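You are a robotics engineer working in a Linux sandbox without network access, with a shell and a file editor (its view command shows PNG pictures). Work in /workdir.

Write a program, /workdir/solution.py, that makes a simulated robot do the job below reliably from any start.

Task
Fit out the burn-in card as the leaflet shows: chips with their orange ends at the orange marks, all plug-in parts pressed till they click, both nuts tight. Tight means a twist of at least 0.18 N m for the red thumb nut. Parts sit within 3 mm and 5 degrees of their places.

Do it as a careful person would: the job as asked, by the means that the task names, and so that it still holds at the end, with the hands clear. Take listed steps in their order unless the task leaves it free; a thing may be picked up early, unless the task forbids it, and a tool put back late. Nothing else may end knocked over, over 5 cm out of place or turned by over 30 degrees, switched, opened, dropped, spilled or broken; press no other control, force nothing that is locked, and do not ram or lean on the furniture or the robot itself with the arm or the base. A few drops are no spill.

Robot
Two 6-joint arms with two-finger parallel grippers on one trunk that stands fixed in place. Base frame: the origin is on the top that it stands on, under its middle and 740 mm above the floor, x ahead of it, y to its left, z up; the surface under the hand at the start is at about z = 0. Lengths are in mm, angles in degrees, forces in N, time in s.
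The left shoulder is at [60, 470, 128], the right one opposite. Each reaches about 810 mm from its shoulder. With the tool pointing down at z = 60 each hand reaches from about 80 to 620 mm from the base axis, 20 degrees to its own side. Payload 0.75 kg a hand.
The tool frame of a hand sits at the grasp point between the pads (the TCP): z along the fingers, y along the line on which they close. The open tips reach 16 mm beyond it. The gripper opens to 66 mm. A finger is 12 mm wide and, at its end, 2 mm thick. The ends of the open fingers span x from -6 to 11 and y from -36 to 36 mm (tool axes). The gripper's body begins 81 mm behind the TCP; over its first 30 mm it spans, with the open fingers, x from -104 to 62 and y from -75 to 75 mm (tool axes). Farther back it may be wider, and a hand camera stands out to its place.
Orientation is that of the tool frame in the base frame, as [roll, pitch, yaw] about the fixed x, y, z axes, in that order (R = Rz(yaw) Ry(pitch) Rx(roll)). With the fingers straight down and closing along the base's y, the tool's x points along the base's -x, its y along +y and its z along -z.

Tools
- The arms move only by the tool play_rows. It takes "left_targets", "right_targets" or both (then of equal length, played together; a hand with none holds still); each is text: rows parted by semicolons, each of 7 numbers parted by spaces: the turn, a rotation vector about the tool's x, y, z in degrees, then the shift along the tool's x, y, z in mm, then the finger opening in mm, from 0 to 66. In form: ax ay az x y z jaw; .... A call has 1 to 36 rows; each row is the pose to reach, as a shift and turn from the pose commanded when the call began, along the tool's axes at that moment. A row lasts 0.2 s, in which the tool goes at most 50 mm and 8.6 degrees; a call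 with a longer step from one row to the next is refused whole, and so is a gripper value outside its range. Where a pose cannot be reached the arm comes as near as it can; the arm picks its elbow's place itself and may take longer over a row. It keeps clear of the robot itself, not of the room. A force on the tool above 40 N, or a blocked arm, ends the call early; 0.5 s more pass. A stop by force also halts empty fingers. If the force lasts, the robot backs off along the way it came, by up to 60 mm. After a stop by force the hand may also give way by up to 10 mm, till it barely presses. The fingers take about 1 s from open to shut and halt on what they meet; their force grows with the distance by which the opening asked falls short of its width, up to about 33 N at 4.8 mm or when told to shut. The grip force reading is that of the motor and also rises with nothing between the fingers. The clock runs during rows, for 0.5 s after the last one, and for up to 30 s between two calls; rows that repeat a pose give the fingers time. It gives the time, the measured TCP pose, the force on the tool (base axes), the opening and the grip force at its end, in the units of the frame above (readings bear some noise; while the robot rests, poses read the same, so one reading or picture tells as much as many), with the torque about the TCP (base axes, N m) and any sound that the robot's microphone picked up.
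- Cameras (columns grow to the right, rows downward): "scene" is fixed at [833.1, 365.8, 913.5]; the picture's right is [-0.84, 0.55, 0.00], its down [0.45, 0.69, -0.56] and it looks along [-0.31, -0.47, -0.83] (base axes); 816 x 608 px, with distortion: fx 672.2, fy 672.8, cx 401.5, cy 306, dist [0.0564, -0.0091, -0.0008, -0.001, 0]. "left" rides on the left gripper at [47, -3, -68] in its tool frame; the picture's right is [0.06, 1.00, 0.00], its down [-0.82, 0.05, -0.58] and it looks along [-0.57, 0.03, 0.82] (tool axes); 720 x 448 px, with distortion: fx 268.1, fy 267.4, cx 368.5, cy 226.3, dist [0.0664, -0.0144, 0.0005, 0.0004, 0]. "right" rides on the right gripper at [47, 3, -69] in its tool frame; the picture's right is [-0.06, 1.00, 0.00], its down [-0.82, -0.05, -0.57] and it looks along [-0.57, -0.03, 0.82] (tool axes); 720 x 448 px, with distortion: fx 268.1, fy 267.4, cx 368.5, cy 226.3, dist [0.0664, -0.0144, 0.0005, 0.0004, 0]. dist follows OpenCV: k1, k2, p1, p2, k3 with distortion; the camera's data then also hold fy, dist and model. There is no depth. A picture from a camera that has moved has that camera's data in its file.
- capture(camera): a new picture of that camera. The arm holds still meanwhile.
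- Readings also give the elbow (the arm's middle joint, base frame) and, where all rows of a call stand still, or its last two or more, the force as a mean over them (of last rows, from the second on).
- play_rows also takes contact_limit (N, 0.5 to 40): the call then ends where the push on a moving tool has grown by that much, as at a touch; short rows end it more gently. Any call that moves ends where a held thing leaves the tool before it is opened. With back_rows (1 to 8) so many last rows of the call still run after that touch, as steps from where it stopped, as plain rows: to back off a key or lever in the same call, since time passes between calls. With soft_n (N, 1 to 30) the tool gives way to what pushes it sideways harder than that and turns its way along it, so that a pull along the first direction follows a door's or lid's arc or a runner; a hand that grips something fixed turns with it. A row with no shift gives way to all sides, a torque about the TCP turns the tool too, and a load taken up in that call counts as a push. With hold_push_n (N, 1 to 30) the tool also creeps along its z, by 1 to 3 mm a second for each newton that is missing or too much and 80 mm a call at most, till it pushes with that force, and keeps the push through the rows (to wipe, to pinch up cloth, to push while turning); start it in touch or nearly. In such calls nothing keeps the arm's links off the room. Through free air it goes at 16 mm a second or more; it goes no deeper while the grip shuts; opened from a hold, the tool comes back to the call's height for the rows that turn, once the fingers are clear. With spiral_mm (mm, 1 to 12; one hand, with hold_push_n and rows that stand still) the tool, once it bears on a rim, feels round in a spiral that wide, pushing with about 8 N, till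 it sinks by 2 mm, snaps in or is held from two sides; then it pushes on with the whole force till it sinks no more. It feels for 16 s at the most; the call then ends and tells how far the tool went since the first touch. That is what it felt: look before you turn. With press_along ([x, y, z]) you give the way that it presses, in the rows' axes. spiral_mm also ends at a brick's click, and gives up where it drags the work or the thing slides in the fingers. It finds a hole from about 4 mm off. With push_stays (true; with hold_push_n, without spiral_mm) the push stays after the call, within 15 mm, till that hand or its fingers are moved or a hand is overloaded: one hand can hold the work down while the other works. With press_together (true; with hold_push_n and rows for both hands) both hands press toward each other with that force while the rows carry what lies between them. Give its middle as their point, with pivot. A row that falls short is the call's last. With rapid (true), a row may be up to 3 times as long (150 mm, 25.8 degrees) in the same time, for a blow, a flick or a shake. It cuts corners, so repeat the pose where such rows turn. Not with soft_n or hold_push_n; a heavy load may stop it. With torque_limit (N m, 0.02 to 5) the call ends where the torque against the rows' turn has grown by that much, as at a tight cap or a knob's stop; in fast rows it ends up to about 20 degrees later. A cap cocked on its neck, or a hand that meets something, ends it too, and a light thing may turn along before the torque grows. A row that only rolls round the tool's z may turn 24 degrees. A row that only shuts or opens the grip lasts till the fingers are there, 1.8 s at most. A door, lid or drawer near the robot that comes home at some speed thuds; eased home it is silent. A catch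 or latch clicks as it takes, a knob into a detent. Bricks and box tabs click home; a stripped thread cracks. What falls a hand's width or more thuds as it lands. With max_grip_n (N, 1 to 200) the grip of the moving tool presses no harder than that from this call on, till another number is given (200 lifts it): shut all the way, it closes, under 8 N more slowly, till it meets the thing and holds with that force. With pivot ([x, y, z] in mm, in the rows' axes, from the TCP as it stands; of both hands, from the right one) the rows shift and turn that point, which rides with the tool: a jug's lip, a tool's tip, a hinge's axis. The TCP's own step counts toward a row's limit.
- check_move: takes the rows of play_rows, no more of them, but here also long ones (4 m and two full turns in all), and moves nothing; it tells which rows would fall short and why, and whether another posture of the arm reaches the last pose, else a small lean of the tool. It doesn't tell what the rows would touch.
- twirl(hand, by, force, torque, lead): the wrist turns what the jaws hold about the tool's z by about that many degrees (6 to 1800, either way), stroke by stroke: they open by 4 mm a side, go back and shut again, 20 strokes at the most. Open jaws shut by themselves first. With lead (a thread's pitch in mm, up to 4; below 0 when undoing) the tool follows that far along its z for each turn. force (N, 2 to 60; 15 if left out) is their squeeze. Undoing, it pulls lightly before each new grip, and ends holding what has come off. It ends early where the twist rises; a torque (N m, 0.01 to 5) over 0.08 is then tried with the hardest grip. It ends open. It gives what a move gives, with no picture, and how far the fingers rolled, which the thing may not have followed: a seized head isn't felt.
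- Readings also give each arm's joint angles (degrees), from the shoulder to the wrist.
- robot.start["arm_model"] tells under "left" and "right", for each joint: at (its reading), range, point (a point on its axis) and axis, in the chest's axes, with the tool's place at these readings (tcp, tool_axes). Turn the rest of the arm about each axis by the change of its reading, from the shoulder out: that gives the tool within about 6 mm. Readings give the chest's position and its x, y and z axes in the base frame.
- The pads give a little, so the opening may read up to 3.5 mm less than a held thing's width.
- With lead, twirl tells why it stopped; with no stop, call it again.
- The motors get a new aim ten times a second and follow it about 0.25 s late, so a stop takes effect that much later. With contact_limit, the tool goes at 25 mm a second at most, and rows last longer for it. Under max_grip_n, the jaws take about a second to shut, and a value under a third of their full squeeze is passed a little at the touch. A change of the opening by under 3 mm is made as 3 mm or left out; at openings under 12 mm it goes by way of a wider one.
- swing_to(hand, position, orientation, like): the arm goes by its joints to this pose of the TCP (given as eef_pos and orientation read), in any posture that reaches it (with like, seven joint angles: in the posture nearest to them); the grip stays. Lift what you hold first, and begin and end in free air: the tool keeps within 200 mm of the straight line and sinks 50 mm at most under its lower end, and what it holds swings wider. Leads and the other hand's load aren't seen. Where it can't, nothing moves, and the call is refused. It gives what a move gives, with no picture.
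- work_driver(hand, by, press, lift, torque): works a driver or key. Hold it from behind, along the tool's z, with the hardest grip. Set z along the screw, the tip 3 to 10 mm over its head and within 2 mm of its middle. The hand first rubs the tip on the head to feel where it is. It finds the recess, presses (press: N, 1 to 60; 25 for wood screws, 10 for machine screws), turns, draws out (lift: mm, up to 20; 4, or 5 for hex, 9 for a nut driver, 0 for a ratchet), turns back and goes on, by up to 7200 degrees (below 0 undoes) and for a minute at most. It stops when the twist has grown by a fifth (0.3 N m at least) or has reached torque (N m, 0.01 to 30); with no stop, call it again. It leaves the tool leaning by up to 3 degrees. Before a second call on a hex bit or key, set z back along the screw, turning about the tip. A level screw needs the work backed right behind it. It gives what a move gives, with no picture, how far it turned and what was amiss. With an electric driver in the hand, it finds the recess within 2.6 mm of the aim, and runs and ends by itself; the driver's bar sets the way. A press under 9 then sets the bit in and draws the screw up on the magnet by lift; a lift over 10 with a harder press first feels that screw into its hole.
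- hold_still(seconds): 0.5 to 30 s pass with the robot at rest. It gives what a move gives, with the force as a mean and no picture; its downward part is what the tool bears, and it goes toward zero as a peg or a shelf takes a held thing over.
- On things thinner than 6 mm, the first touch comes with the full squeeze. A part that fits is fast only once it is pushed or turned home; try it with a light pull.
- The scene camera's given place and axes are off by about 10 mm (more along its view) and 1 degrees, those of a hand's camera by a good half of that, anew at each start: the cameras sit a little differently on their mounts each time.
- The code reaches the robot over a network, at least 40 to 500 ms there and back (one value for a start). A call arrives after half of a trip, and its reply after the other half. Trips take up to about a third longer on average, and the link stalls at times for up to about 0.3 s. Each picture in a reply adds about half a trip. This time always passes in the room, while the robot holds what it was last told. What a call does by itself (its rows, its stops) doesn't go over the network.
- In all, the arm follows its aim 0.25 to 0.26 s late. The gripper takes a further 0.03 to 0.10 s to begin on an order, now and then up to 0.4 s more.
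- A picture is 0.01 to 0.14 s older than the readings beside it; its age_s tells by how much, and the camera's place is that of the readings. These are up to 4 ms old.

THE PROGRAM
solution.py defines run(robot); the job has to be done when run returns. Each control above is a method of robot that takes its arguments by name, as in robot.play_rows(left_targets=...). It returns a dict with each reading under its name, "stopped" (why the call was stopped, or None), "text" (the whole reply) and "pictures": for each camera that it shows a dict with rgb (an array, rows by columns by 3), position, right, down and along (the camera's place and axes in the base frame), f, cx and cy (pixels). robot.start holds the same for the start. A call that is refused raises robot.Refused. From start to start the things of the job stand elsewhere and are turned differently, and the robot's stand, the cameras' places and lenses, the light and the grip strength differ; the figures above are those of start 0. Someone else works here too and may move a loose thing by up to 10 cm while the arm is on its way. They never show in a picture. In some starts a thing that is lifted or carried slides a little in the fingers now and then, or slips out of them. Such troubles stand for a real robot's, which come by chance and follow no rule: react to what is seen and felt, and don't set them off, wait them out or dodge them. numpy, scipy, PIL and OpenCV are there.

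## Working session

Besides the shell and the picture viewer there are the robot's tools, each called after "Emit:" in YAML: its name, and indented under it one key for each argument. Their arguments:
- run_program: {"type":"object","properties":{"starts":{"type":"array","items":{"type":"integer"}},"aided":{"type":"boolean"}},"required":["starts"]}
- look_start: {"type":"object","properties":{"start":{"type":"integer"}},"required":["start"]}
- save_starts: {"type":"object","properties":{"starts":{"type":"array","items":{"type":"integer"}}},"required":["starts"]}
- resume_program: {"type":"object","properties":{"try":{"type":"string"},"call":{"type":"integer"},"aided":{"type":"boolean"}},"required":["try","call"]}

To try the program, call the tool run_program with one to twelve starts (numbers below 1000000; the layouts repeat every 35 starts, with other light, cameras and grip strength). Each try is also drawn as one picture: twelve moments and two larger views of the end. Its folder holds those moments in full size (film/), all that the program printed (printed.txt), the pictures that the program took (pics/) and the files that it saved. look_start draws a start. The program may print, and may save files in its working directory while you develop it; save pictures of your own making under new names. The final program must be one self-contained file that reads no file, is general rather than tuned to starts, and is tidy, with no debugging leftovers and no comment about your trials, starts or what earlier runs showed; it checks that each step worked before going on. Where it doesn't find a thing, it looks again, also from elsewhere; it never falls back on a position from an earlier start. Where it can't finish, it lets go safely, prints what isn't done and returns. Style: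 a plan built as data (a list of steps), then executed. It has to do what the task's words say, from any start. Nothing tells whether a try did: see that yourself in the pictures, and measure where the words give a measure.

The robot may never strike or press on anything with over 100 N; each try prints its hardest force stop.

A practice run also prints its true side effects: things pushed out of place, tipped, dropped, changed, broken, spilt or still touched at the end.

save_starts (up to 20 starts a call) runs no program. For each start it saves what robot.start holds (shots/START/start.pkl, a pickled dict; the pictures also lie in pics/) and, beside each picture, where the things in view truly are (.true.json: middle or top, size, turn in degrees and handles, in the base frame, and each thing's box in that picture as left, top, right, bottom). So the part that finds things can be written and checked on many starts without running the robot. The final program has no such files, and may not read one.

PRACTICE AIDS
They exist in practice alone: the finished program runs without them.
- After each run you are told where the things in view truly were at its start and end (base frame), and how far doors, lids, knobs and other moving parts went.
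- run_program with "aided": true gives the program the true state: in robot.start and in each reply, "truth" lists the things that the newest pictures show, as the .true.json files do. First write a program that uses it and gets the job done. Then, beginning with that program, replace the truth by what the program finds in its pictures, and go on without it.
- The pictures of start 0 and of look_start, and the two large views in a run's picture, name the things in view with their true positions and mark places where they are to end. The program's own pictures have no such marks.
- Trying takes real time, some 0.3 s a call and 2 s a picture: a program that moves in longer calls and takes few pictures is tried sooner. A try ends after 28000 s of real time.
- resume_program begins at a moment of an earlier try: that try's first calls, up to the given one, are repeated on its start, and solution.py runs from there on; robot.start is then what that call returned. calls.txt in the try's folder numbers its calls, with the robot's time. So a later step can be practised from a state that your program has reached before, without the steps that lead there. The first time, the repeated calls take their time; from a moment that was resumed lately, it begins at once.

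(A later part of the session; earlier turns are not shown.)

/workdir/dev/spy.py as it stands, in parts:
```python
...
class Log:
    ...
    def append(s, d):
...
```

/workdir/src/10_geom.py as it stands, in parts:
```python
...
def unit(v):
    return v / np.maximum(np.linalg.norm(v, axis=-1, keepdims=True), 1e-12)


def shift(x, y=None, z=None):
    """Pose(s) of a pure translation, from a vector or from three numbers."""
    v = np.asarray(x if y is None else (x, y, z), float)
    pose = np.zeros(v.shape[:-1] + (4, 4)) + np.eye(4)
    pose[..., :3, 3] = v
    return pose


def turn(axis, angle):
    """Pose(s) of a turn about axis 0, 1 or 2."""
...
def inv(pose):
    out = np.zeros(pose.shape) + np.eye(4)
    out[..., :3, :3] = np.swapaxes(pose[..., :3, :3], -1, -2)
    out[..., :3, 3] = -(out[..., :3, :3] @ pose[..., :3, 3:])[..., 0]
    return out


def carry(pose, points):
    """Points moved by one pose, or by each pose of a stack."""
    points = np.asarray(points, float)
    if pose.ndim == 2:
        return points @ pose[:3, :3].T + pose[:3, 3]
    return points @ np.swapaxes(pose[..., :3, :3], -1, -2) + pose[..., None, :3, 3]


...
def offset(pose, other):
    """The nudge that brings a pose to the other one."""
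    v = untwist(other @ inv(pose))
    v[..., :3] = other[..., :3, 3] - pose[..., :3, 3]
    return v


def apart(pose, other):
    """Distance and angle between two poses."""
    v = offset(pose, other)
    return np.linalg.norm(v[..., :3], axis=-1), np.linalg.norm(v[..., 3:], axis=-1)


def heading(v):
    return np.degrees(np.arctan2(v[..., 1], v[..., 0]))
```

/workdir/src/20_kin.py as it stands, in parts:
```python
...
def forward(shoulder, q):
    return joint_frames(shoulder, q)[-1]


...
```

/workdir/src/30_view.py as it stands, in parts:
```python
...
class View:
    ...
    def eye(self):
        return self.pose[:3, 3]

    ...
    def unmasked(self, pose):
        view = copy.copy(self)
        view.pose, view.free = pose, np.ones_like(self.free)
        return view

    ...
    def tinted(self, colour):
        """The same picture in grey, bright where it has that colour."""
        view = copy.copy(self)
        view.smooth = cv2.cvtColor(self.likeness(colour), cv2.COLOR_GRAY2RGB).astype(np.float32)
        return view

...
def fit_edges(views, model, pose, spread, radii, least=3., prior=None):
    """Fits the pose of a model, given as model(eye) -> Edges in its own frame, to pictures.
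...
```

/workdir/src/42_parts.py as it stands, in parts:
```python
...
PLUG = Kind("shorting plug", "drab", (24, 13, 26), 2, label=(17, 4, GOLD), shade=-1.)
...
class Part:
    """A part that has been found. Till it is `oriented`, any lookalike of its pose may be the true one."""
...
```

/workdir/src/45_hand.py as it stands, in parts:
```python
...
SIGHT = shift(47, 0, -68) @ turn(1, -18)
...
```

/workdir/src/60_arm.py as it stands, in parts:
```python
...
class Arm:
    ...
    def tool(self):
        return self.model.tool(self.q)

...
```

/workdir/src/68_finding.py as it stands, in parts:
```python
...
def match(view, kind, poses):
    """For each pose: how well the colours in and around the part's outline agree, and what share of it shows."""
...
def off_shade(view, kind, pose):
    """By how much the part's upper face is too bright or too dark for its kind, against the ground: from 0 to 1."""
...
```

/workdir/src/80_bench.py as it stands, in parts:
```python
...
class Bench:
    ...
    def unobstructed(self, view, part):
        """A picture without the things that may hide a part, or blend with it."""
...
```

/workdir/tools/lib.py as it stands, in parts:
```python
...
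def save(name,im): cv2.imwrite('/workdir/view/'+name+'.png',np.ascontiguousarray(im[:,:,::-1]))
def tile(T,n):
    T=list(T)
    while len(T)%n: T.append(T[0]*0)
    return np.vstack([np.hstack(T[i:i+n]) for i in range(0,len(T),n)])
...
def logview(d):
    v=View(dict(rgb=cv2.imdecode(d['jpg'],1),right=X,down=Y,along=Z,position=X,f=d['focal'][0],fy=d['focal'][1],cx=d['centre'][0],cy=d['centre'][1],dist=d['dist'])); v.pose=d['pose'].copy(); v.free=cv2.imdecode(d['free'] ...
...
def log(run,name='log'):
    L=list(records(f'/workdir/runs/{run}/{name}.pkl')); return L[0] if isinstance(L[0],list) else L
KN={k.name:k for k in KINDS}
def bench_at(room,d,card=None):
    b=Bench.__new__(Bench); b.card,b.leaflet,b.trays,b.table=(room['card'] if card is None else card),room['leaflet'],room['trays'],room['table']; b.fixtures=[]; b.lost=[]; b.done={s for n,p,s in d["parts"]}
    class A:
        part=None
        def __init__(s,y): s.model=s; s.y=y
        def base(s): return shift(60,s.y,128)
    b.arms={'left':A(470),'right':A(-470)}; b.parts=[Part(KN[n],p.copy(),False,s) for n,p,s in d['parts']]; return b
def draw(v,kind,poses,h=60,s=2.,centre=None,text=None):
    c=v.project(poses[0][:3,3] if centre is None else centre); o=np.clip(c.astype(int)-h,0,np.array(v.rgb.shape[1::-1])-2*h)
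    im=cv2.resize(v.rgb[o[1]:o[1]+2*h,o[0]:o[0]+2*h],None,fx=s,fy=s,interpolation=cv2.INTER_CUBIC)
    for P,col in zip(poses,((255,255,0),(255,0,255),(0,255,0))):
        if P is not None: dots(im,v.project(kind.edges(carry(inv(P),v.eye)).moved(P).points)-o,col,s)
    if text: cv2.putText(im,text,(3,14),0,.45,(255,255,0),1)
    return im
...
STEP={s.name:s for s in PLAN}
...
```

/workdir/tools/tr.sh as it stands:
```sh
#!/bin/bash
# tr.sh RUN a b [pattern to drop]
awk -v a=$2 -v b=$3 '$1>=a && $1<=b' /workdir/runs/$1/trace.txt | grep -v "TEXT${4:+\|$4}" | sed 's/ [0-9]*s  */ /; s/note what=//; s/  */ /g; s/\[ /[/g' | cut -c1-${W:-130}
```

View /workdir/view/a.png

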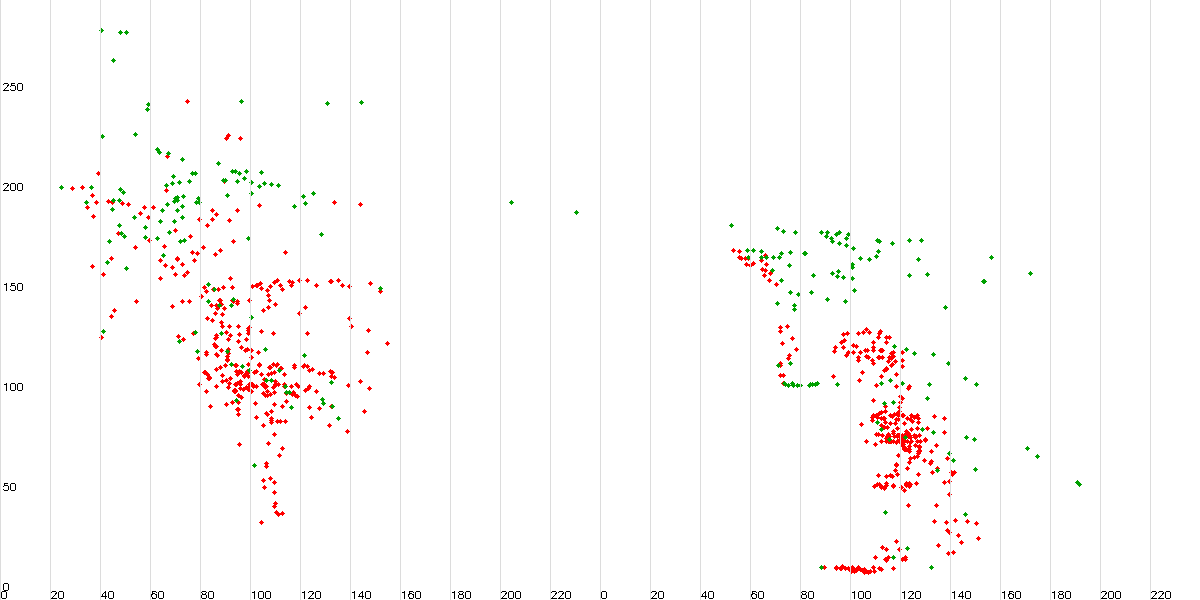

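```bash
cd /workdir/tools; cat > selffit2.py <<'E'
from selffit import *
TB=forward(np.array([0,0,128.]),Q); TF=forward(np.array([0,0,128.]),F)
def gap(T,p):
    top=p[0]; S=p[1:].reshape(-1,4); S=np.vstack([S,S*(1,-1,1,1)]); P=carry(T,S[:,:3])
    return (np.hypot(np.hypot(P[...,0],P[...,1]),np.maximum(P[...,2]-top,0))-S[:,3]).min(-1)
rng=np.random.default_rng(0)
for K in (2,3,4,5):
    best=None
    for t in range(30):
        p0=np.concatenate([[rng.uniform(50,130)],np.column_stack([rng.uniform(-80,50,K),rng.uniform(0,50,K),rng.uniform(-120,10,K),rng.uniform(100,140,K)]).ravel()])
        r=least_squares(lambda p:np.concatenate([gap(TB,p),np.minimum(gap(TF,p),0)]),p0,loss='soft_l1',f_scale=2,max_nfev=60)
        if best is None or r.cost<best.cost: best=r
    g=gap(TB,best.x); print(K,'cost',round(best.cost),np.percentile(g,[0,2,10,50,90,98,100]),gap(TF,best.x).min(),best.x[0].round()); print(best.x[1:].reshape(-1,4).round())
    print('events',[gap(forward(np.array([0,0,128.]),np.array(q,float)),best.x).round() for q in ([-40,-7,151,45,67,30],[-40,-4,151,45,67,30],[-21,-13,156,51,59,40],[-20.97,-13.73,155.13,47.79,62.01,45.09],[-53,-3,144,39,82,-55])])
E
python selffit2.py
```

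```text
343 118
2 cost 2617 [-18.88 -13.83  -6.76   0.15   7.83  17.    24.58] -12.899823583131308 35.0
[[ -0.  33. -87. 162.]
 [  0.  37. -37. 143.]]
events [np.float64(3.0), np.float64(-1.0), np.float64(-1.0), np.float64(-1.0), np.float64(41.0)]
3 cost 2413 [-18.3  -13.94  -6.98   0.09   7.13  15.37  21.45] -10.906892828169674 38.0
[[ 45.  53.  32.  70.]
 [  0.  34. -88. 160.]
 [ -1.  36. -44. 145.]]
events [np.float64(3.0), np.float64(-1.0), np.float64(-2.0), np.float64(-1.0), np.float64(42.0)]
4 cost 2415 [-18.54 -13.32  -6.71   0.12   7.48  16.27  20.47] -12.678766132620808 35.0
[[   -0.    37.   -38.   143.]
 [  712. -8778.  8928. -5845.]
 [    0.    33.   -87.   162.]
 [   62.    37.   136.    15.]]
events [np.float64(3.0), np.float64(-1.0), np.float64(-1.0), np.float64(-1.0), np.float64(42.0)]
5 cost 2392 [-21.81 -14.29  -7.28   0.3    7.43  14.91  20.54] -15.298718759132512 41.0
[[  29.   47.    0.  100.]
 [  -0.   35.  -89.  159.]
 [  44.   14. -109.  123.]
 [ -38.   42.   17.   85.]
 [  -2.   39.  -48.  143.]]
events [np.float64(3.0), np.float64(-1.0), np.float64(-2.0), np.float64(-2.0), np.float64(44.0)]
```

```bash
cd /workdir/tools; cat > selffit3.py <<'E'
from selffit import *
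TB=forward(np.array([0,0,128.]),Q); TF=forward(np.array([0,0,128.]),F)
def gap(T,p):
    top=p[0]; S=p[1:].reshape(-1,4); S=np.vstack([S,S*(1,-1,1,1)]); P=carry(T,S[:,:3])
    return (np.hypot(np.hypot(P[...,0],P[...,1]),np.maximum(P[...,2]-top,0))-S[:,3]).min(-1)
g=gap(TB,np.array([35,0,33,-87,162,0,37,-37,143.])); az=heading(TB[:,:3,3]); side=np.array([b[2]=='left' for b in B])
for lo in range(-50,50,10):
    m=(az>=lo)&(az<lo+10); print(lo,m.sum(),g[m].mean().round(1),g[m].std().round(1))
# box base
def gap2(T,p):
    hx,hy,top,cx=p[:4]; S=p[4:].reshape(-1,4); S=np.vstack([S,S*(1,-1,1,1)]); P=carry(T,S[:,:3])
    return (np.sqrt(np.maximum(P[...,0]-hx,0)**2+np.maximum(np.abs(P[...,1])-hy,0)**2+np.maximum(P[...,2]-top,0)**2)-S[:,3]).min(-1)
rng=np.random.default_rng(0)
for K in (2,3,4):
    best=None
    for t in range(25):
        p0=np.concatenate([[rng.uniform(20,70),rng.uniform(20,70),rng.uniform(30,130),0],np.column_stack([rng.uniform(-60,50,K),rng.uniform(0,50,K),rng.uniform(-120,10,K),rng.uniform(40,100,K)]).ravel()])
        r=least_squares(lambda p:np.concatenate([gap2(TB,p),np.minimum(gap2(TF,p),0)]),p0,loss='soft_l1',f_scale=2,max_nfev=60)
        if best is None or r.cost<best.cost: best=r
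    g=gap2(TB,best.x); print(K,'cost',round(best.cost),np.percentile(g,[0,2,10,50,90,98,100]),gap2(TF,best.x).min(),best.x[:3].round()); print(best.x[4:].reshape(-1,4).round())
E
python selffit3.py
```

```text
343 118
-50 23 0.4 6.1
-40 41 2.3 5.4
-30 31 -0.0 8.2
-20 42 0.2 7.8
-10 31 -0.8 6.2
0 54 0.1 7.4
10 30 -1.2 5.3
20 34 1.2 5.6
30 35 0.5 7.1
40 21 -0.7 6.8
2 cost 1550 [-12.95  -8.11  -5.2   -0.02   5.77  11.13  16.67] -2.8680376088161808 [51. 33. 60.]
[[ -1.  31. -90. 104.]
 [  1.  39. -28.  80.]]
3 cost 1383 [-9.96 -7.49 -4.66  0.03  5.08 10.93 13.75] -4.697227811789432 [54. 35. 62.]
[[-20.  53. -37.  58.]
 [  4.  41. -18.  69.]
 [  1.  33. -89.  98.]]
4 cost 1341 [-9.89 -7.75 -5.15 -0.17  5.15  8.62 12.48] -6.9417927259154695 [58. 38. 63.]
[[ -2.  41. -89.  86.]
 [  3.  40. -11.  61.]
 [  0.  36. -42.  78.]
 [-67.  24. -66.  41.]]
```

```bash
cd /workdir/tools; W=190 ./tr.sh 026_start40 1530 1745 "label" | grep -v "^[0-9]* card" | head -75; grep -A1 "STOP" ../runs/026_start40/trace.txt | cut -c1-200
```

```text
1532 touch below=3.4 error=[1.9 1.1 -3.4 -0.1 -0.5 -0. ]
1534 hold [-1.6 0.4 2.8 0.1 -0.9 0. ] [-0.7 0.3 2.9 0.1 5.7 0. ] [(17, 18), (16, 18)]
1534 touch below=3.5 corner=3.4 error=[1.9 1.1 -3.5 -0.1 -0.7 -0. ] clicked=False
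1535 press force=14 strayed=[-0. -0. -0.2] read=[1.2 1.2 23. ] clicked=False
1536 press force=18 strayed=[-0.1 0.1 -0.3] read=[-6.1 -4.5 23.1] clicked=False
1537 press force=21 strayed=[-0.4 0.1 -0.4] read=[-4.5 -3.6 25.6] clicked=False
1538 press force=24 strayed=[-0.4 0.1 -0.5] read=[-3. -1.2 30. ] clicked=False
1538 pressed left=3.5 clicked=False
1553 tamp left=1.9 over=5.4 lean=10.1
1554 press force=12 strayed=[-0.8 -0.1 -0.2] read=[0.8 0.2 20. ] clicked=False
1555 press force=18 strayed=[-0.7 -0.1 -0.3] read=[-1.6 -1.6 27.6] clicked=False
1556 press force=24 strayed=[-0.7 -0.1 -0.5] read=[3.3 1.7 34.8] clicked=False
1557 STOP play_rows stopped in row 3 (right hand): the force on the tool passed its limit at 40 N (the readings are from after the stop); the commanded pose is now the measured one
1573 tamp left=1.6 over=5.1 lean=10.1
1574 press force=12 strayed=[-0.5 -0. -0.2] read=[-4. -2.6 17.1] clicked=False
1575 press force=20 strayed=[-0.5 -0. -0.3] read=[-3.2 -1.3 23.9] clicked=False
1576 STOP play_rows stopped in row 3 (right hand): the force on the tool passed its limit at 42 N (the readings are from after the stop); the commanded pose is now the measured one
1586 tamp left=2.1 over=5.6 lean=10.1
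1587 press force=12 strayed=[-2. -0.1 -0.7] read=[-0.3 -0.6 23. ] clicked=False
1590 MISHAP the shorting plug does not click into J1
1590 == recover
1590 == shorting plug at J1
1594 refit shorti n2 m0.60 tilt19 [534.5 -185.7 40.6] moved 1
1596 refit shorti n3 m0.61 tilt18 [534.5 -185.8 41. ] moved 0
1598 refit shorti n1 m0.42 tilt21 [530.4 -193.7 44.5] moved 10
1600 refit shorti n2 m0.41 tilt19 [534.6 -186.2 41.2] moved 0
1602 refit shorti n3 m0.47 tilt18 [534.7 -186.1 41.1] moved 0
1602 MISHAP the shorting plug is not where it was
1602 == recover
1641 refit shorti n2 m0.51 tilt18 [534.9 -186. 40.5] moved 3
1643 refit shorti n3 m0.49 tilt18 [534.5 -185.7 41. ] moved 1
1643 found kind=shorting plug at=[534.9 -186. 40.5] score=44.4 kept=False
1647 refit shorti n2 m0.09 tilt1 [637.1 -458.9 20.4] moved 9
1647 found kind=shorting plug at=[633.9 -451.5 17. ] score=33.4 kept=False
1738 MISHAP 'NoneType' object is not subscriptable
1738 == recover
1739 == shorting plug at J1
1743 MISHAP 'NoneType' object is not subscriptable
1745 == end
1557 2769s STOP play_rows stopped in row 3 (right hand): the force on the tool passed its limit at 40 N (the readings are from after the stop); the commanded pose is now the measured one
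1573 2792s   note what=tamp left=1.6 over=5.1 lean=10.1
--
1576 2796s STOP play_rows stopped in row 3 (right hand): the force on the tool passed its limit at 42 N (the readings are from after the stop); the commanded pose is now the measured one
1586 2810s   note what=tamp left=2.1 over=5.6 lean=10.1
```

View /workdir/runs/026_start40/film.png

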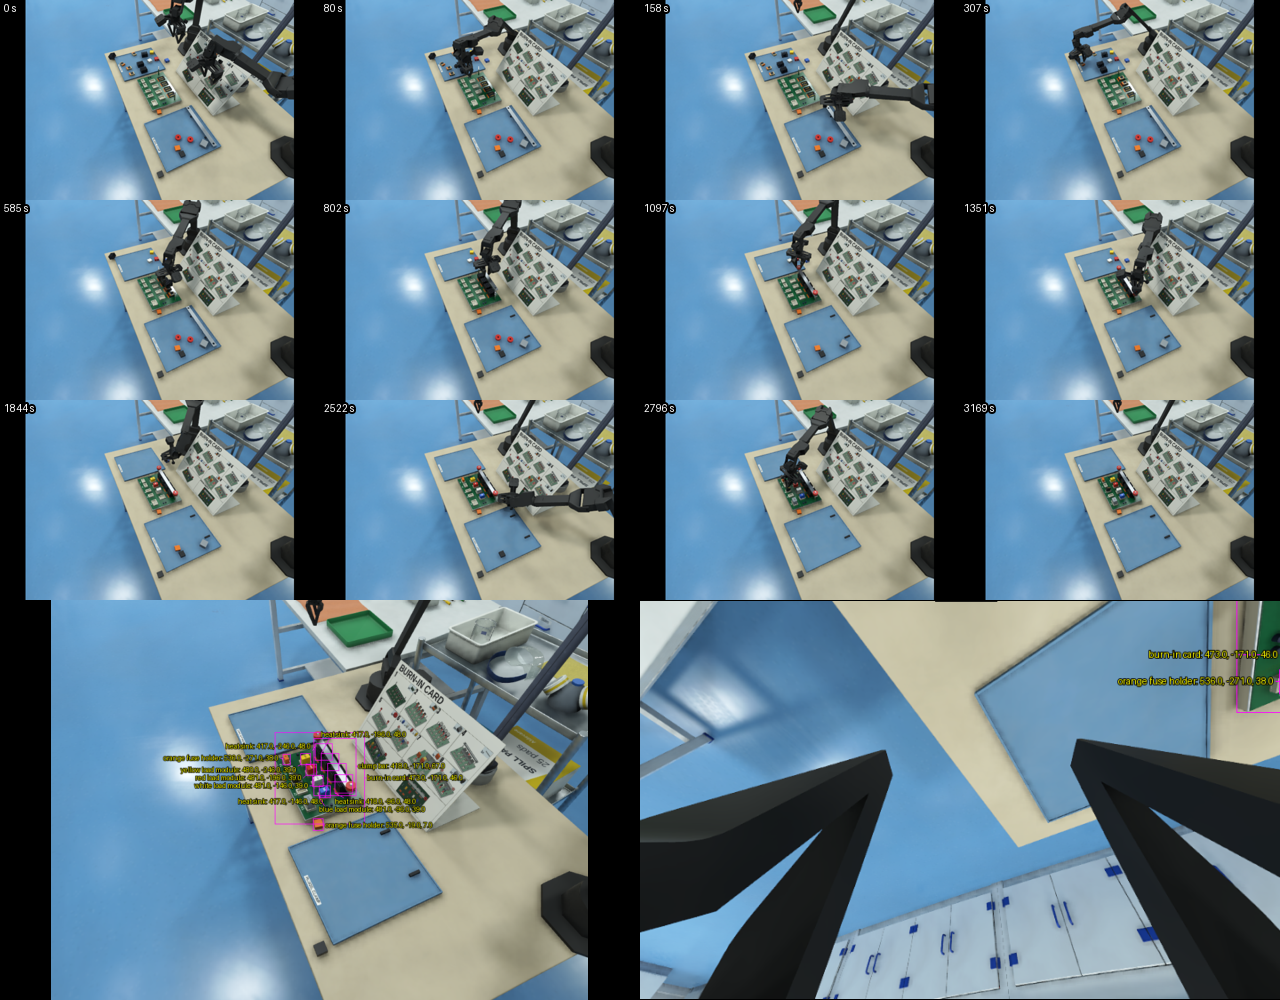

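```bash
cd /workdir/tools; W=190 ./tr.sh 026_start40 1440 1534 "label\|refit" | grep -v "^[0-9]* card" | head -40; cat hv3.py | head -20; python - <<'E'
from lib import *
A=log('026_start40'); V={d['n']:d for d in A if d.get('tag')=='view'}; print([(k,V[k]['who']) for k in V if 1480<k<1604])
E
```

```text
1440 pick error=[0.3 0.9 -0.5 0.3 -0.7 0.1] depth=21.1
1444 hold [0.7 0.3 -1.2 0.1 0.8 -0.5] [2.4 0.4 -1.7 0.2 7.7 -0.1] [(23, 28), (25, 28)]
1449 hold [0.8 0.3 -1.2 0.2 0.9 -0.6] [1.1 0.3 -1.3 0.2 2. -0.6] [(26, 28), (27, 28)]
1454 line hop=(0, 0) error=[0.1 0.4 -0.2 0. -0.1 0.1]
1458 touch below=2.5 error=[0.3 0.7 -2.5 0.2 0.1 0.3]
1460 hold [0.9 0.3 -1.4 0.2 0.5 -0.5] [1.1 0.3 -1.4 0.2 1.2 -0.5] [(25, 28), (26, 28)]
1460 touch below=2.5 corner=2.3 error=[0.2 0.6 -2.5 0.2 0.1 0.2] clicked=False
1461 press force=14 strayed=[-0.1 -0. -0.1] read=[-9.9 -6. 4.2] clicked=False
1462 press force=18 strayed=[-0.1 -0.1 -0.3] read=[-3.4 -1.6 9.8] clicked=False
1463 press force=21 strayed=[-0.2 -0.4 -5.5] read=[-13.5 -8.7 18.8] clicked=True
1463 pressed left=-0.5 clicked=True
1466 == shorting plug at J1
1473 move shorting plug [526.6 247.6 14.3] z [0. -1. -0.] left w24 [0. 0. -3.] 45>45 c3.7 [318. -36. 13.]
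1484 pick error=[-0.3 -0.2 0.5 0.2 0.1 -0.3] depth=9.8
1488 hold [-0.1 -0.1 -0.3 -0.1 0. 0. ] [0.2 -0.1 -0. 0.3 12. -0.3] [(20, 26), (24, 26)]
1494 down error=[1.2 0.1 -1.2 -0.4 0.4 0. ] left=-1.1
1499 move shorting plug [318.9 -36.4 13. ] z [0. -0. 1.] right w13 [0. -0. 2.] 15>15 c0.8 final
1513 pick error=[1. 0.7 -0.5 0.5 -0.6 -0.2] depth=12.1
1517 hold [-1.6 0.2 2.9 0.1 -0.8 -0.2] [-1.7 0.3 3.2 0.1 -0.6 -0.1] [(15, 18), (16, 18)]
1525 hold [-1.6 0.4 2.9 0.1 -0.8 -0.1] [-0.8 0.3 3.3 0.1 5.9 -0. ] [(17, 18), (17, 18)]
1529 line hop=(0, 0) error=[-0.1 0.4 0.9 -0.1 -0.3 -0.2]
1532 touch below=3.4 error=[1.9 1.1 -3.4 -0.1 -0.5 -0. ]
1534 hold [-1.6 0.4 2.8 0.1 -0.9 0. ] [-0.7 0.3 2.9 0.1 5.7 0. ] [(17, 18), (16, 18)]
1534 touch below=3.5 corner=3.4 error=[1.9 1.1 -3.5 -0.1 -0.7 -0. ] clicked=False
from lib import *
T=[]; x0,y0,x1,y1=290,100,450,250; s=2.2
for a in sys.argv[1:]:
    run,n=a.split(':'); L=log(run); V={d['n']:d for d in L if d.get('tag')=='view'}; k=int(n); v=logview(V[k])
    im=cv2.resize((255*(v.rgb[y0:y1,x0:x1]/255)**.6).astype(np.uint8),None,fx=s,fy=s,interpolation=cv2.INTER_CUBIC)
    H=[d for d in L if d.get('tag')=='hold' and d['n']==k][0]
    for key,col in (('hold',(255,255,0)),('slid',(0,255,255))):
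        P=H['tool']@H[key]; dots(im,v.project(KN[H['kind']].edges(carry(inv(P),v.eye)).moved(P).points)-(x0,y0),col,s,1.3)
    cv2.putText(im,a[4:],(5,20),0,.6,(255,0,0),2); T.append(im)
save('a',tile(T,4))
[(1488, 'set_down'), (1499, 'look_at'), (1504, 'pick'), (1517, 'line_up'), (1525, 'line_up'), (1534, 'entries'), (1543, 'tamp'), (1592, 'look_at'), (1594, 'look_at'), (1596, 'look_at'), (1598, 'look_at'), (1600, 'look_at'), (1602, 'look_at')]
```

```bash
cd /workdir/tools; python - <<'E'
from lib import *
A=log('026_start40'); V={d['n']:d for d in A if d.get('tag')=='view'}; H={d['n']:d for d in A if d.get('tag')=='hold'}; T=[]
P0=shift(534.5,-185.8,41)
for k in (1504,1517,1525,1534,1543,1592,1594,1596):
    v=logview(V[k]); v.rgb=(255*(v.rgb/255)**.6).astype(np.uint8)
    if k in H: d=H[k]; T.append(draw(v,PLUG,[d['tool']@d['hold'],d['tool']@d['slid']],60,3.,text=str(k)))
    else: T.append(draw(v,PLUG,[None],60,3.,centre=np.array([318.9,-36.4,13]) if k==1504 else P0[:3,3],text=str(k)))
save('a',tile(T,4))
E
```

```text
(no output)
```

View /workdir/view/a.png

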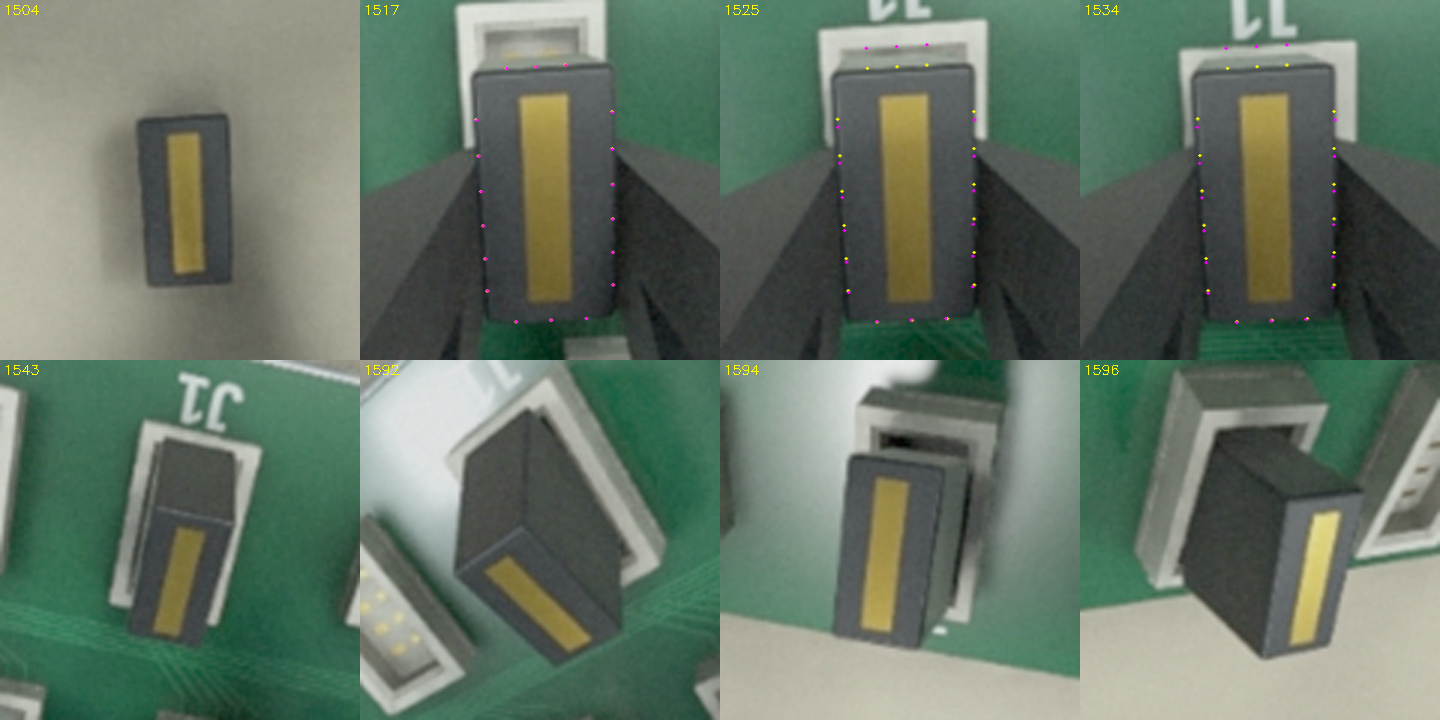

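```bash
cd /workdir; cat src/68_finding.py
```

```text
# ---------------------------------------------------------------- finding and measuring parts


def match(view, kind, poses):
    """For each pose: how well the colours in and around the part's outline agree, and what share of it shows."""
    eyes = carry(inv(poses), [view.eye])[:, 0]
    rims = kind.rims.only(slice(None, None, 2))
    rim = kind.facing(eyes)[:, ::2].prod(-1) < 0
    across = unit(np.cross(rims.along, rims.points - eyes[:, None]))
    across *= np.sign((across * rims.outward).sum(-1, keepdims=True))
    width = 2.2 * np.maximum(1, np.linalg.norm(eyes, axis=1) / view.focal[0])[:, None, None]
    inner, outer = (view.project(carry(poses, rims.points + way * width * across)) for way in (-1, 1))
    shown = rim * view.sample(inner, view.free, nearest=True) * view.sample(outer, view.free, nearest=True)
    inside, outside = (view.sample(pixels, view.likeness(kind.colour)) / 100 for pixels in (inner, outer))
    step = ramp(np.linalg.norm(view.sample(inner) - view.sample(outer), axis=-1), 10, 45)
    score = ((.5 * inside + .5 * (inside - outside).clip(0) * step + .2 * step) * shown).sum(1) / (1.2 * shown.sum(1) + 1e-6)
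    for x, y, z, length, width, colour in kind.marks:
        pixels = view.project(carry(poses, block(shift(x, y, z), (.5 * length, .6 * width, 0))[::2]))
        marked = view.sample(pixels, view.likeness(colour)).mean(1) / 100
        score += .3 * (marked - .7) * (unit(eyes)[:, 2] > .3) - .04 * (unit(eyes)[:, 2] <= .3)
    return score - .12 * (kind.squat and not kind.marks) * (np.abs(poses[:, 2, 2]) < .7), shown.sum(1) / rim.sum(1).clip(1)


def off_shade(view, kind, pose):
    """By how much the part's upper face is too bright or too dark for its kind, against the ground: from 0 to 1."""
    if kind.shade is None:
        return 0.
    solid = kind.solid(pose)
    top = solid[np.argsort(-solid[:, 2])[:kind.sides]]
    ring = pose[:3, 3] + carry(turn(2, np.arange(0, 360, 20)), [(min(kind.size[0], 40), 0, 0)])[:, 0]
    inside, around = (view.sample(view.project(points)).max(1) for points in ((top + top.mean(0)) / 2, ring))
    ground = max(np.percentile(around, 65), .7 * np.percentile(view.rgb[::8, ::8].max(2), 85))
    return ramp(abs(np.log((np.median(inside) + 8) / (ground + 8)) - kind.shade), .2 if kind.shade > -.5 else .55, 1.2)


def agreement(view, kind, pose):
    """The match in one picture, from 0 to about 1, or None where it shows too little of the place."""
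    (score,), (shown,) = match(view, kind, pose[None])
    return score - .8 * off_shade(view, kind, pose) if shown > (.2 if kind is BAR else .55) else None


def showing(views, point, most):
    """The pictures that show a point best."""
    views = [view for view in views if view.shows(point + 8 * CORNERS).mean() > .5]
    return sorted(views, key=lambda view: np.linalg.norm(view.eye - point) / view.focal[0])[:most]


def fit_part(views, kind, pose, spread, coarse=(6, 4, 2)):
    """Fits by colour first, which shadows do not disturb, and then by the edges themselves."""
    rough = fit_edges([view.tinted(kind.colour) for view in views], kind.silhouette, pose, spread, coarse, least=8.)
    return fit_edges(views, kind.edges, rough.pose, spread, (2.5, 2, 2), least=4., prior=pose)


def seeds(view, colour, floor):
    """Points at the middles of those blobs of a colour that may be parts, widest first. `floor` tells the height at a point."""
    colour, radius = ("tan", 2.3) if colour == "chip" else (colour, 4.)
    pixels = np.stack(np.meshgrid(*(np.arange(n) for n in view.free.shape[::-1])), -1)
    mask = view.likeness(colour) > 50
    mask = cv2.morphologyEx(mask.astype(np.uint8), cv2.MORPH_OPEN, np.ones((3, 3)))
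    depth = cv2.distanceTransform(cv2.morphologyEx(mask, cv2.MORPH_CLOSE, np.ones((7, 7))) & view.free, cv2.DIST_L2, 5)
    depth = cv2.GaussianBlur(depth, (0, 0), 2)
    peaks = pixels[(depth >= cv2.dilate(depth, np.ones((13, 13)))) & (depth > 1.2)]
    if not len(peaks):
        return np.zeros((0, 3))
    points = view.at_height(peaks, np.array([[floor(point) + 12] for point in view.at_height(peaks, 30)]))
    wide = depth[peaks[:, 1], peaks[:, 0]] * np.linalg.norm(points - view.eye, axis=1) / view.focal[0]
    return points[np.argsort(-wide)][(np.sort(wide)[::-1] > radius) & (np.sort(wide)[::-1] < 36)]


def merit(views, kind, pose):
    """How well a pose explains the pictures by colours and edges, from 0 to about 1. Each picture may be a little off."""
    fits = [fit_edges([view], kind.edges, pose, (1.2, 1.2, 1.2, .3, .3, .3), (3, 2), least=4.) for view in views]
    colours = [score for view, fit in zip(views, fits) if (score := agreement(view, kind, fit.pose)) is not None]
    edges = sum(fit.hits for fit in fits) / (sum(fit.seen for fit in fits) + 6)
    return max(np.mean(colours or [0]), 0) ** .75 * edges / kind.clarity


def doubt(kind, pose, space):
    """How unlikely a part is to rest in a pose: tilted with nothing to lean on, in the air, or inside something."""
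    if kind is BAR:  # it lies on supports
        return 0.
    tilt = np.degrees(np.arccos(min(upward(pose)[2], 1)))
    slim = pose[:3, 3] + (kind.solid(pose) - pose[:3, 3]) * (.5, .5, 1)
    return ((.05 if space.uneven(pose[:3, 3], .6 * kind.size.max()) else .25) * ramp(tilt, 4, 12)
            + .3 * ramp(space.above(carry(pose, kind.skin), 2), 1, 9) + .3 * ramp(-space.above(slim, 0), 7, 20))


def locate(views, kind, point, space, seats):
    """The best pose for a part that lies anyhow near a point, with its merit.

    Guesses in all ways of lying are dropped onto what is there, and the best ones are bred on by random nudges.
    The part may also have fallen into one of its seats.
    """
    views, chance = showing(views, point, 3), np.random.default_rng(0)
    if not views:
        return 0., None

    def gaps(poses, slimmed):
        middles = poses[:, None, :3, 3]
        return space.above(middles + (carry(poses, kind.skin) - middles) * (slimmed, slimmed, 1), 0)

    def rate(poses):
        scores = np.mean([np.where(shown > .5, score, .3) for score, shown in (match(view, kind, poses) for view in views)], 0)
        return scores - .3 * ramp(gaps(poses, 1.1), 3, 12) - .3 * ramp(-gaps(poses, .5), 5, 18)

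    flat = (turn(2, np.arange(0, 360, 15))[:, None] @ kind.rests()).reshape(-1, 4, 4)
    tumbled = twist(np.hstack([np.zeros((3000, 3)), Rotation.random(3000, 0).as_rotvec(degrees=True)]))
    ray, starts = (point - views[0].eye) / (point - views[0].eye)[2], []
    searches = [(np.repeat(flat, 16, 0), 2, (1, 1, .4, .1, .1, 2.5)), (tumbled, 4, (1, 1, 1, 2.5, 2.5, 2.5))]
    for ways, count, freedom in searches[:1 + space.uneven(point, kind.size.max())]:
        aside = chance.normal(size=(len(ways), 3)) * (.2, .2, 0) * kind.size[0]
        heights = np.zeros(len(ways))
        for _ in range(3):
            poses = shift(point + aside + ray * heights[:, None]) @ ways
            heights = heights - gaps(poses, .5)
        scores = rate(poses)
        for kept, spread in ((16, 4), (8, 3), (5, 2), (4, 1.3), (3, .8)) if scores.max() > .33 else ():
            parents = poses[np.argsort(-scores)[:kept * count]]
            poses = nudge(parents, chance.normal(size=(20, len(parents), 6)) * freedom * spread)
            poses[0] = parents
            scores = rate(poses.reshape(-1, 4, 4)).reshape(20, -1)
            poses, scores = poses[scores.argmax(0), range(len(parents))], scores.max(0)
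        best = []
        for pose in poses[np.argsort(-scores)][np.sort(scores)[::-1] > .35]:
            if len(best) < count and all(apart(pose @ kind.equals, other)[1].min() > 12 for other in best):
                best.append(pose)
        starts += best
    fitted = [fit_part(views, kind, pose, [4, 4, 3, 6, 6, 8], (4, 2)).pose for pose in starts]
    rated = [(merit(views, kind, pose) - doubt(kind, pose, space), pose) for pose in fitted]
    for seat in seats[np.linalg.norm(seats[:, :3, 3] - point, axis=1) < kind.size.max()]:
        pose = fit_edges(views, kind.edges, seat, [1, 1, 2, 1, 1, 1], (4, 3, 2, 2), least=4.).pose
        rated.append((merit(views, kind, pose) + .03, pose))
    return max(rated, key=lambda item: item[0], default=(0., None))


def slide_bar(views, pose, reach):
    """The bar's pose, slid along its length to where its ends and holes show best."""
    slides, scores = np.arange(-reach, reach + .1, 1.)[:, None] * pose[:3, 0], 0
    for view in views:
        edges = BAR.edges(carry(inv(pose), view.eye))
        weights = 1 + 4 * (np.abs(edges.points[:, 0]) > 111) * np.hypot(*edges.along[:, 1:].T)
        sharpness = min(1, view.focal[0] / np.linalg.norm(view.eye - pose[:3, 3]))
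        scores = scores + sharpness * edge_support(view, edges.moved(pose), shift(slides)) @ weights
    return shift(slides[np.argmax(scores)]) @ pose


def locate_bar(views, point):
    """The best pose for the clamp bar through a point, with its merit. One picture gives its line, the others its heights."""
    near = showing(views, point, 4)
    if not near:
        return 0., None
    poses = shift(point) @ turn(2, np.arange(0, 180, 1.5))
    scores = match(near[0], BAR, poses)[0]
    if scores.max() < .35:
        return 0., None
    pixels, poses = near[0].project(carry(poses[scores.argmax()], [-80 * X, 80 * X])), []
    for heights in itertools.product(range(5, 90, 8), repeat=2):
        one, other = near[0].at_height(pixels, np.array(heights)[:, None])
        along = unit(other - one)
        poses.append(frame(along, unit(np.cross(Z, along)), unit(Z - along * along[2]), (one + other) / 2))
    poses = np.array(poses)
    scores = sum(score * shown for score, shown in (match(view, BAR, poses) for view in near)) - .3 * np.abs(poses[:, 2, 0])
    pose = poses[scores.argmax()]
    for reach in (130, 40):
        pose = slide_bar(views, fit_part(views, BAR, pose, [4, 4, 4, 2, 2, 2]).pose, reach)
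    pose = fit_part(views, BAR, pose, [3, 3, 3, 2, 2, 2], (4, 2)).pose
    return merit(views, BAR, pose), pose


def label_contrast(view, kind, pose):
    """How sharply a picture shows the part's top (pixels a millimetre), and how much a label stands out on it."""
    sight = view.eye - carry(pose, kind.size[2] / 2 * Z)
    sharpness = unit(sight) @ pose[:3, 2] * view.focal[0] / np.linalg.norm(sight)
    if kind.marks:
        x, y, z, length, width, colour = kind.marks[-1]
        points = block(pose @ shift(x, y, z), (.4 * length, .6 * width, 0))
        return sharpness * view.shows(points).all(), view.sample(view.project(points), view.likeness(colour)).mean() / 1000
    length, width, (ink, window) = kind.label
    x, y = np.meshgrid(*(np.arange(1.5 - half, half - 1.4, .5) for half in kind.size[:2] / 2))
    points = carry(pose, np.dstack([x, y, np.full(x.shape, kind.size[2] / 2)]))
    inside = (np.abs(x) < length / 2) & (np.abs(y) < width / 2)
    inked = np.log(cv2.GaussianBlur(view.sample(view.project(points)), (0, 0), 1) + 20) @ np.float32(ink)
    strokes = cv2.morphologyEx(inked, cv2.MORPH_TOPHAT, np.ones(window))[inside]
    return sharpness * view.shows(points)[inside].all(), np.sqrt(np.mean(strokes ** 2))
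```

```bash
cd /workdir/tools; python - <<'E'
from lib import *
A=log('026_start40'); V={d['n']:d for d in A if d.get('tag')=='view'}; room=[d for d in A if d.get('tag')=='room'][0]
R={d['n']:d for d in A if d.get('tag')=='refit'}; pose=R[1596]['pose']; T=[]
for k in (1592,1594,1596,1598,1600,1602,1639,1641,1643):
    if k not in V: continue
    b=bench_at(room,V[k]); part=Part(PLUG,pose); b.parts=[p for p in b.parts if apart(p.pose,pose)[0]>8]; v=b.unobstructed(logview(V[k]),part)
    f=fit_edges([v],PLUG.edges,pose,(1.2,1.2,1.2,.3,.3,.3),(3,2),least=4.); (s,),(sh,)=match(v,PLUG,f.pose[None])
    print(k,f.hits,f.seen,'match %.2f shown %.2f shade %.2f'%(s,sh,off_shade(v,PLUG,f.pose)))
    T.append(draw(v,PLUG,[f.pose],45,2.5,text=str(k))); v2=v.tinted('drab'); v2.rgb=(v2.smooth*2.5).astype(np.uint8); T.append(draw(v2,PLUG,[f.pose],45,2.5))
print(offset(room['card']@STEP['J1'].seat,pose))
save('a',tile(T,6))
# distribution of held offsets
D=[]
for run in sorted(glob.glob('/workdir/runs/026*')):
    run=os.path.basename(run); first=True
    for d in log(run):
        if d.get('tag')=='move': first=True
        if d.get('tag')=='hold' and d['kind']!='clamp bar':
            (h,hs),(s,ss)=d['hits']; acc=s>1.15*h+3 and s/max(ss,1)>max(h/max(hs,1)+.15,.45); o=offset(d['was'],d['hold']); kind=KN[d['kind']]
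            face=np.abs(unit(carry(inv(d['was']),SIGHT[:3,3]))).max()
            if first: D.append((np.hypot(o[0],o[2]),acc,face,run[9:],d['n'],d['kind'][:6],o[[0,2,4]].round(1),offset(d['was'],d['slid'])[[0,2,4]].round(0),d['hits']))
            first=False
N=[d for d in D if not d[1]]; print(len(D),len(N),np.percentile([d[0] for d in N],[50,90,97,99]),np.mean([d[2]>.965 for d in D]))
for d in sorted(N,key=lambda d:-d[0])[:14]: print('%.1f'%d[0],'%.2f'%d[2],*d[3:])
print()
for d in D:
    if d[1]: print('%.2f'%d[2],*d[3:])
E
```

```text
1592 41 48 match 0.71 shown 1.00 shade 0.00
1594 18 18 match 0.78 shown 1.00 shade 0.00
1596 40 48 match 0.75 shown 1.00 shade 0.00
1598 17 25 match 0.64 shown 1.00 shade 0.00
1600 29 41 match 0.67 shown 1.00 shade 0.00
1602 34 48 match 0.82 shown 0.94 shade 0.00
1639 15 18 match 0.69 shown 1.00 shade 0.00
1641 27 38 match 0.78 shown 1.00 shade 0.00
1643 33 48 match 0.61 shown 1.00 shade 0.00
[ -2.67  -1.45   2.97 -28.52  -0.95 176.36]
374 362 [0.54 1.34 2.44 3.39] 0.12566844919786097
4.5 0.75 38 1495 relay [ 0.5  4.4 -2.1] [ 1.  4. -4.] [(50, 52), (48, 52)]
3.8 0.87 33 1200 white  [-0.2  3.8  2.5] [-0.  4.  3.] [(37, 42), (38, 42)]
3.7 0.96 34 1480 fuse h [-1.1  3.5  2.4] [-1.  3.  3.] [(18, 18), (17, 18)]
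3.4 0.90 62 103 chip [-0.2  3.4  1.2] [ -2.   2. -12.] [(51, 67), (42, 56)]
3.4 0.98 40 1517 shorti [-1.6  2.9 -0.8] [-2.  3. -1.] [(15, 18), (16, 18)]
3.2 0.96 58 1743 shorti [-1.4  2.9 -1.3] [-2.  3. -2.] [(22, 25), (22, 25)]
2.8 0.74 30 364 heat s [ 0.6  2.8 -1. ] [ 1.  3. -2.] [(58, 68), (59, 68)]
2.8 0.73 58 1431 fuse h [ 0.7  2.7 -1. ] [0. 1. 7.] [(32, 38), (22, 38)]
2.7 0.96 84 1899 shorti [-1.4  2.4 -1. ] [-2.  3. -1.] [(21, 24), (23, 24)]
2.5 0.89 31 175 chip [-0.1  2.5  0.9] [-0.  3.  1.] [(54, 67), (54, 67)]
2.5 1.00 32 2008 shorti [-1.3  2.2 -0. ] [-1.  2.  0.] [(18, 18), (18, 18)]
2.4 0.88 30 313 heat s [0.1 2.4 0.8] [0. 2. 1.] [(51, 63), (54, 63)]
2.3 0.95 32 1462 fuse h [1.2 2.  2.4] [1. 2. 3.] [(24, 27), (25, 27)]
2.0 0.94 34 1635 shorti [-0.7  1.9  0.2] [-1.  2.  1.] [(23, 26), (23, 26)]

0.89 31 1356 fuse h [0.8 1.3 1.8] [0. 4. 1.] [(23, 35), (30, 34)]
0.96 31 1471 relay [-0.7  2.6  1.1] [1. 3. 6.] [(19, 34), (33, 34)]
0.93 32 1287 white  [-1.5  1.5  0.1] [ 5.  5. 20.] [(12, 28), (21, 28)]
0.84 32 1866 shorti [ 0.   0.2 -0.2] [  3.   5. -13.] [(16, 38), (25, 38)]
0.88 34 491 heat s [ 0.3 -0.   0.4] [ 0.  6. -0.] [(16, 67), (59, 64)]
0.86 36 792 thumb  [-1.6  0.3  0.1] [-3.  5.  3.] [(12, 24), (19, 25)]
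0.86 36 1045 thumb  [-0.2  1.3 -0.2] [-1. -2. -2.] [(12, 25), (22, 25)]
0.88 38 985 yellow [-0.2  0.3 -0. ] [-0.  5. -0.] [(19, 44), (41, 42)]
0.93 38 1138 white  [-1.   1.3 -0.8] [-1.  2. -5.] [(28, 38), (44, 45)]
0.99 38 1469 relay [ 0.2 -0.1 -0.1] [ 2.  1. -2.] [(20, 34), (33, 34)]
0.93 58 1278 blue l [ 0.1 -0.3 -0.2] [ 2.  2. -3.] [(15, 36), (44, 44)]
1.00 59 1440 fuse h [ 0.1  0.2 -0.1] [-1.  2. 10.] [(18, 26), (26, 26)]
```

View /workdir/view/a.png

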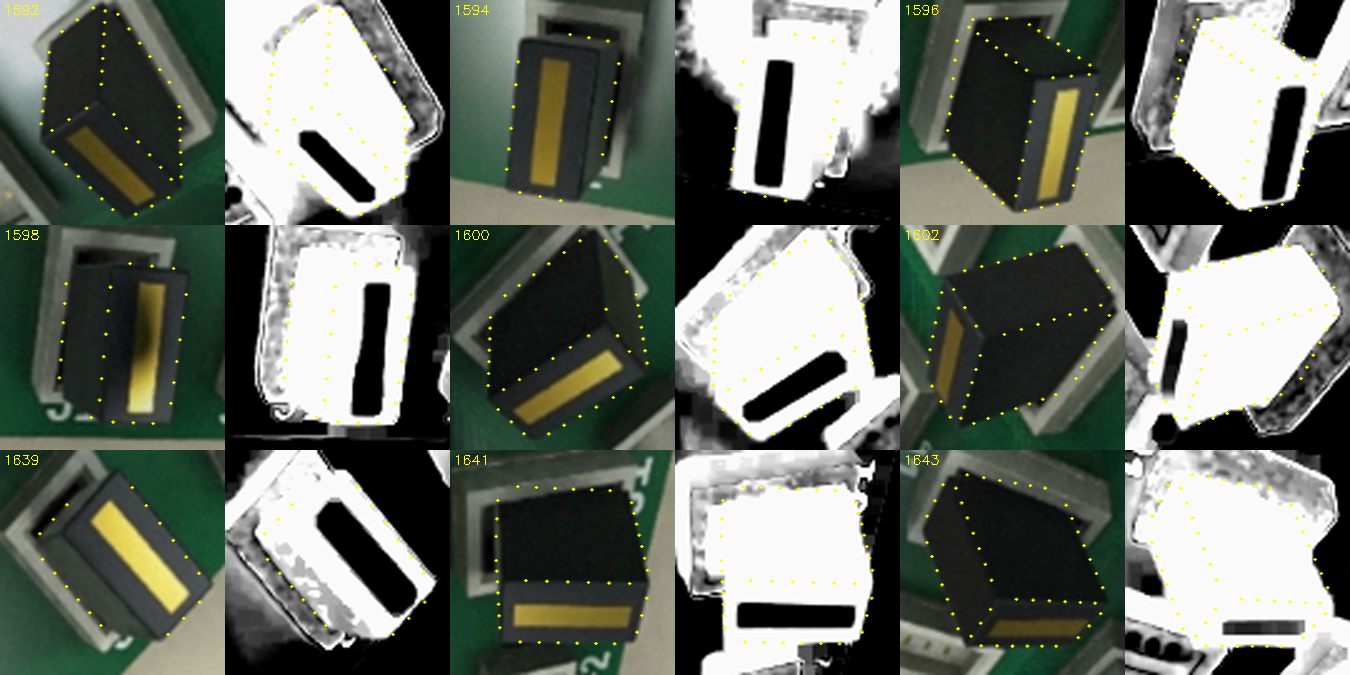

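```bash
cd /workdir/tools; python - <<'E'
from lib import *
A=log('026_start40'); V={d['n']:d for d in A if d.get('tag')=='view'}; room=[d for d in A if d.get('tag')=='room'][0]
C={d['n']:d for d in A if d.get('tag')=='cardfit'}; H={d['n']:d for d in A if d.get('tag')=='hold'}
v=logview(V[1543]); seat=C[1543]['pose']@STEP['J1'].seat; T=[]
for tilt in (-15,-8,0,8,15):
    f=fit_edges([v],PLUG.edges,shift(0,0,4)@seat@turn(1,tilt),(1.5,1.5,1.5,3,6,2),(6,4,3,2,2),least=4.); print(tilt,f.hits,f.seen,offset(seat,f.pose)); T.append(draw(v,PLUG,[f.pose],50,2.8,text=str(tilt)))
d=H[1534]; v=logview(V[1534]); tool=d['tool']; axes=np.kron(np.eye(2),tool[:3,:3]); v=v.unmasked(v.pose); v.rgb=(255*(v.rgb/255)**.6).astype(np.uint8)
print('held',offset(C[1525]['pose']@STEP['J1'].seat@PLUG.equals,tool@d['hold']).round(1), 'tool y',tool[:3,1])
for tilt in (-10,0,5,10,15):
    top=d['hold']@shift(0,0,13); h=shift(top[:3,3])@turn(1,tilt)@shift(-top[:3,3])@d['hold']
    f=fit_edges([v],PLUG.edges,tool@h,axes@np.diag([1.5,.5,1.5,.5,.3,.5])**2@axes.T,(3,2,2),least=4.); print(tilt,f.hits,f.seen,offset(d['was'],inv(tool)@f.pose)); T.append(draw(v,PLUG,[f.pose],50,2.8,text=str(tilt)))
save('a',tile(T,5))
E
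```

```text
-15 28 35 [ -0.78   0.91   3.1    3.9  -17.73  -0.03]
-8 24 35 [ -0.3    1.04   5.01   3.15 -14.84   0.09]
0 20 28 [ 0.47  1.03  4.39  3.33 -9.53 -0.01]
8 13 18 [ 1.17  1.09  4.05  2.65 12.44  0.1 ]
15 14 18 [ 0.14  1.09  4.2   2.53 18.36  0.09]
held [[  1.8   1.2   3.7  -0.1  -0.6  -0.1]
 [  1.8   1.2   3.7  -1.7  -1.1 179.9]] tool y [ 0.01 -1.   -0.  ]
-10 13 18 [ -2.48   0.36   1.48   0.07 -10.85   0.04]
0 16 18 [-1.6   0.34  2.92  0.04 -0.85  0.21]
5 15 18 [-0.28  0.34  2.48  0.04  4.29  0.19]
10 15 18 [-0.18  0.31  2.95  0.09  9.12 -0.02]
15 14 21 [ 2.91  0.33  2.72  0.06 14.15 -0.  ]
```

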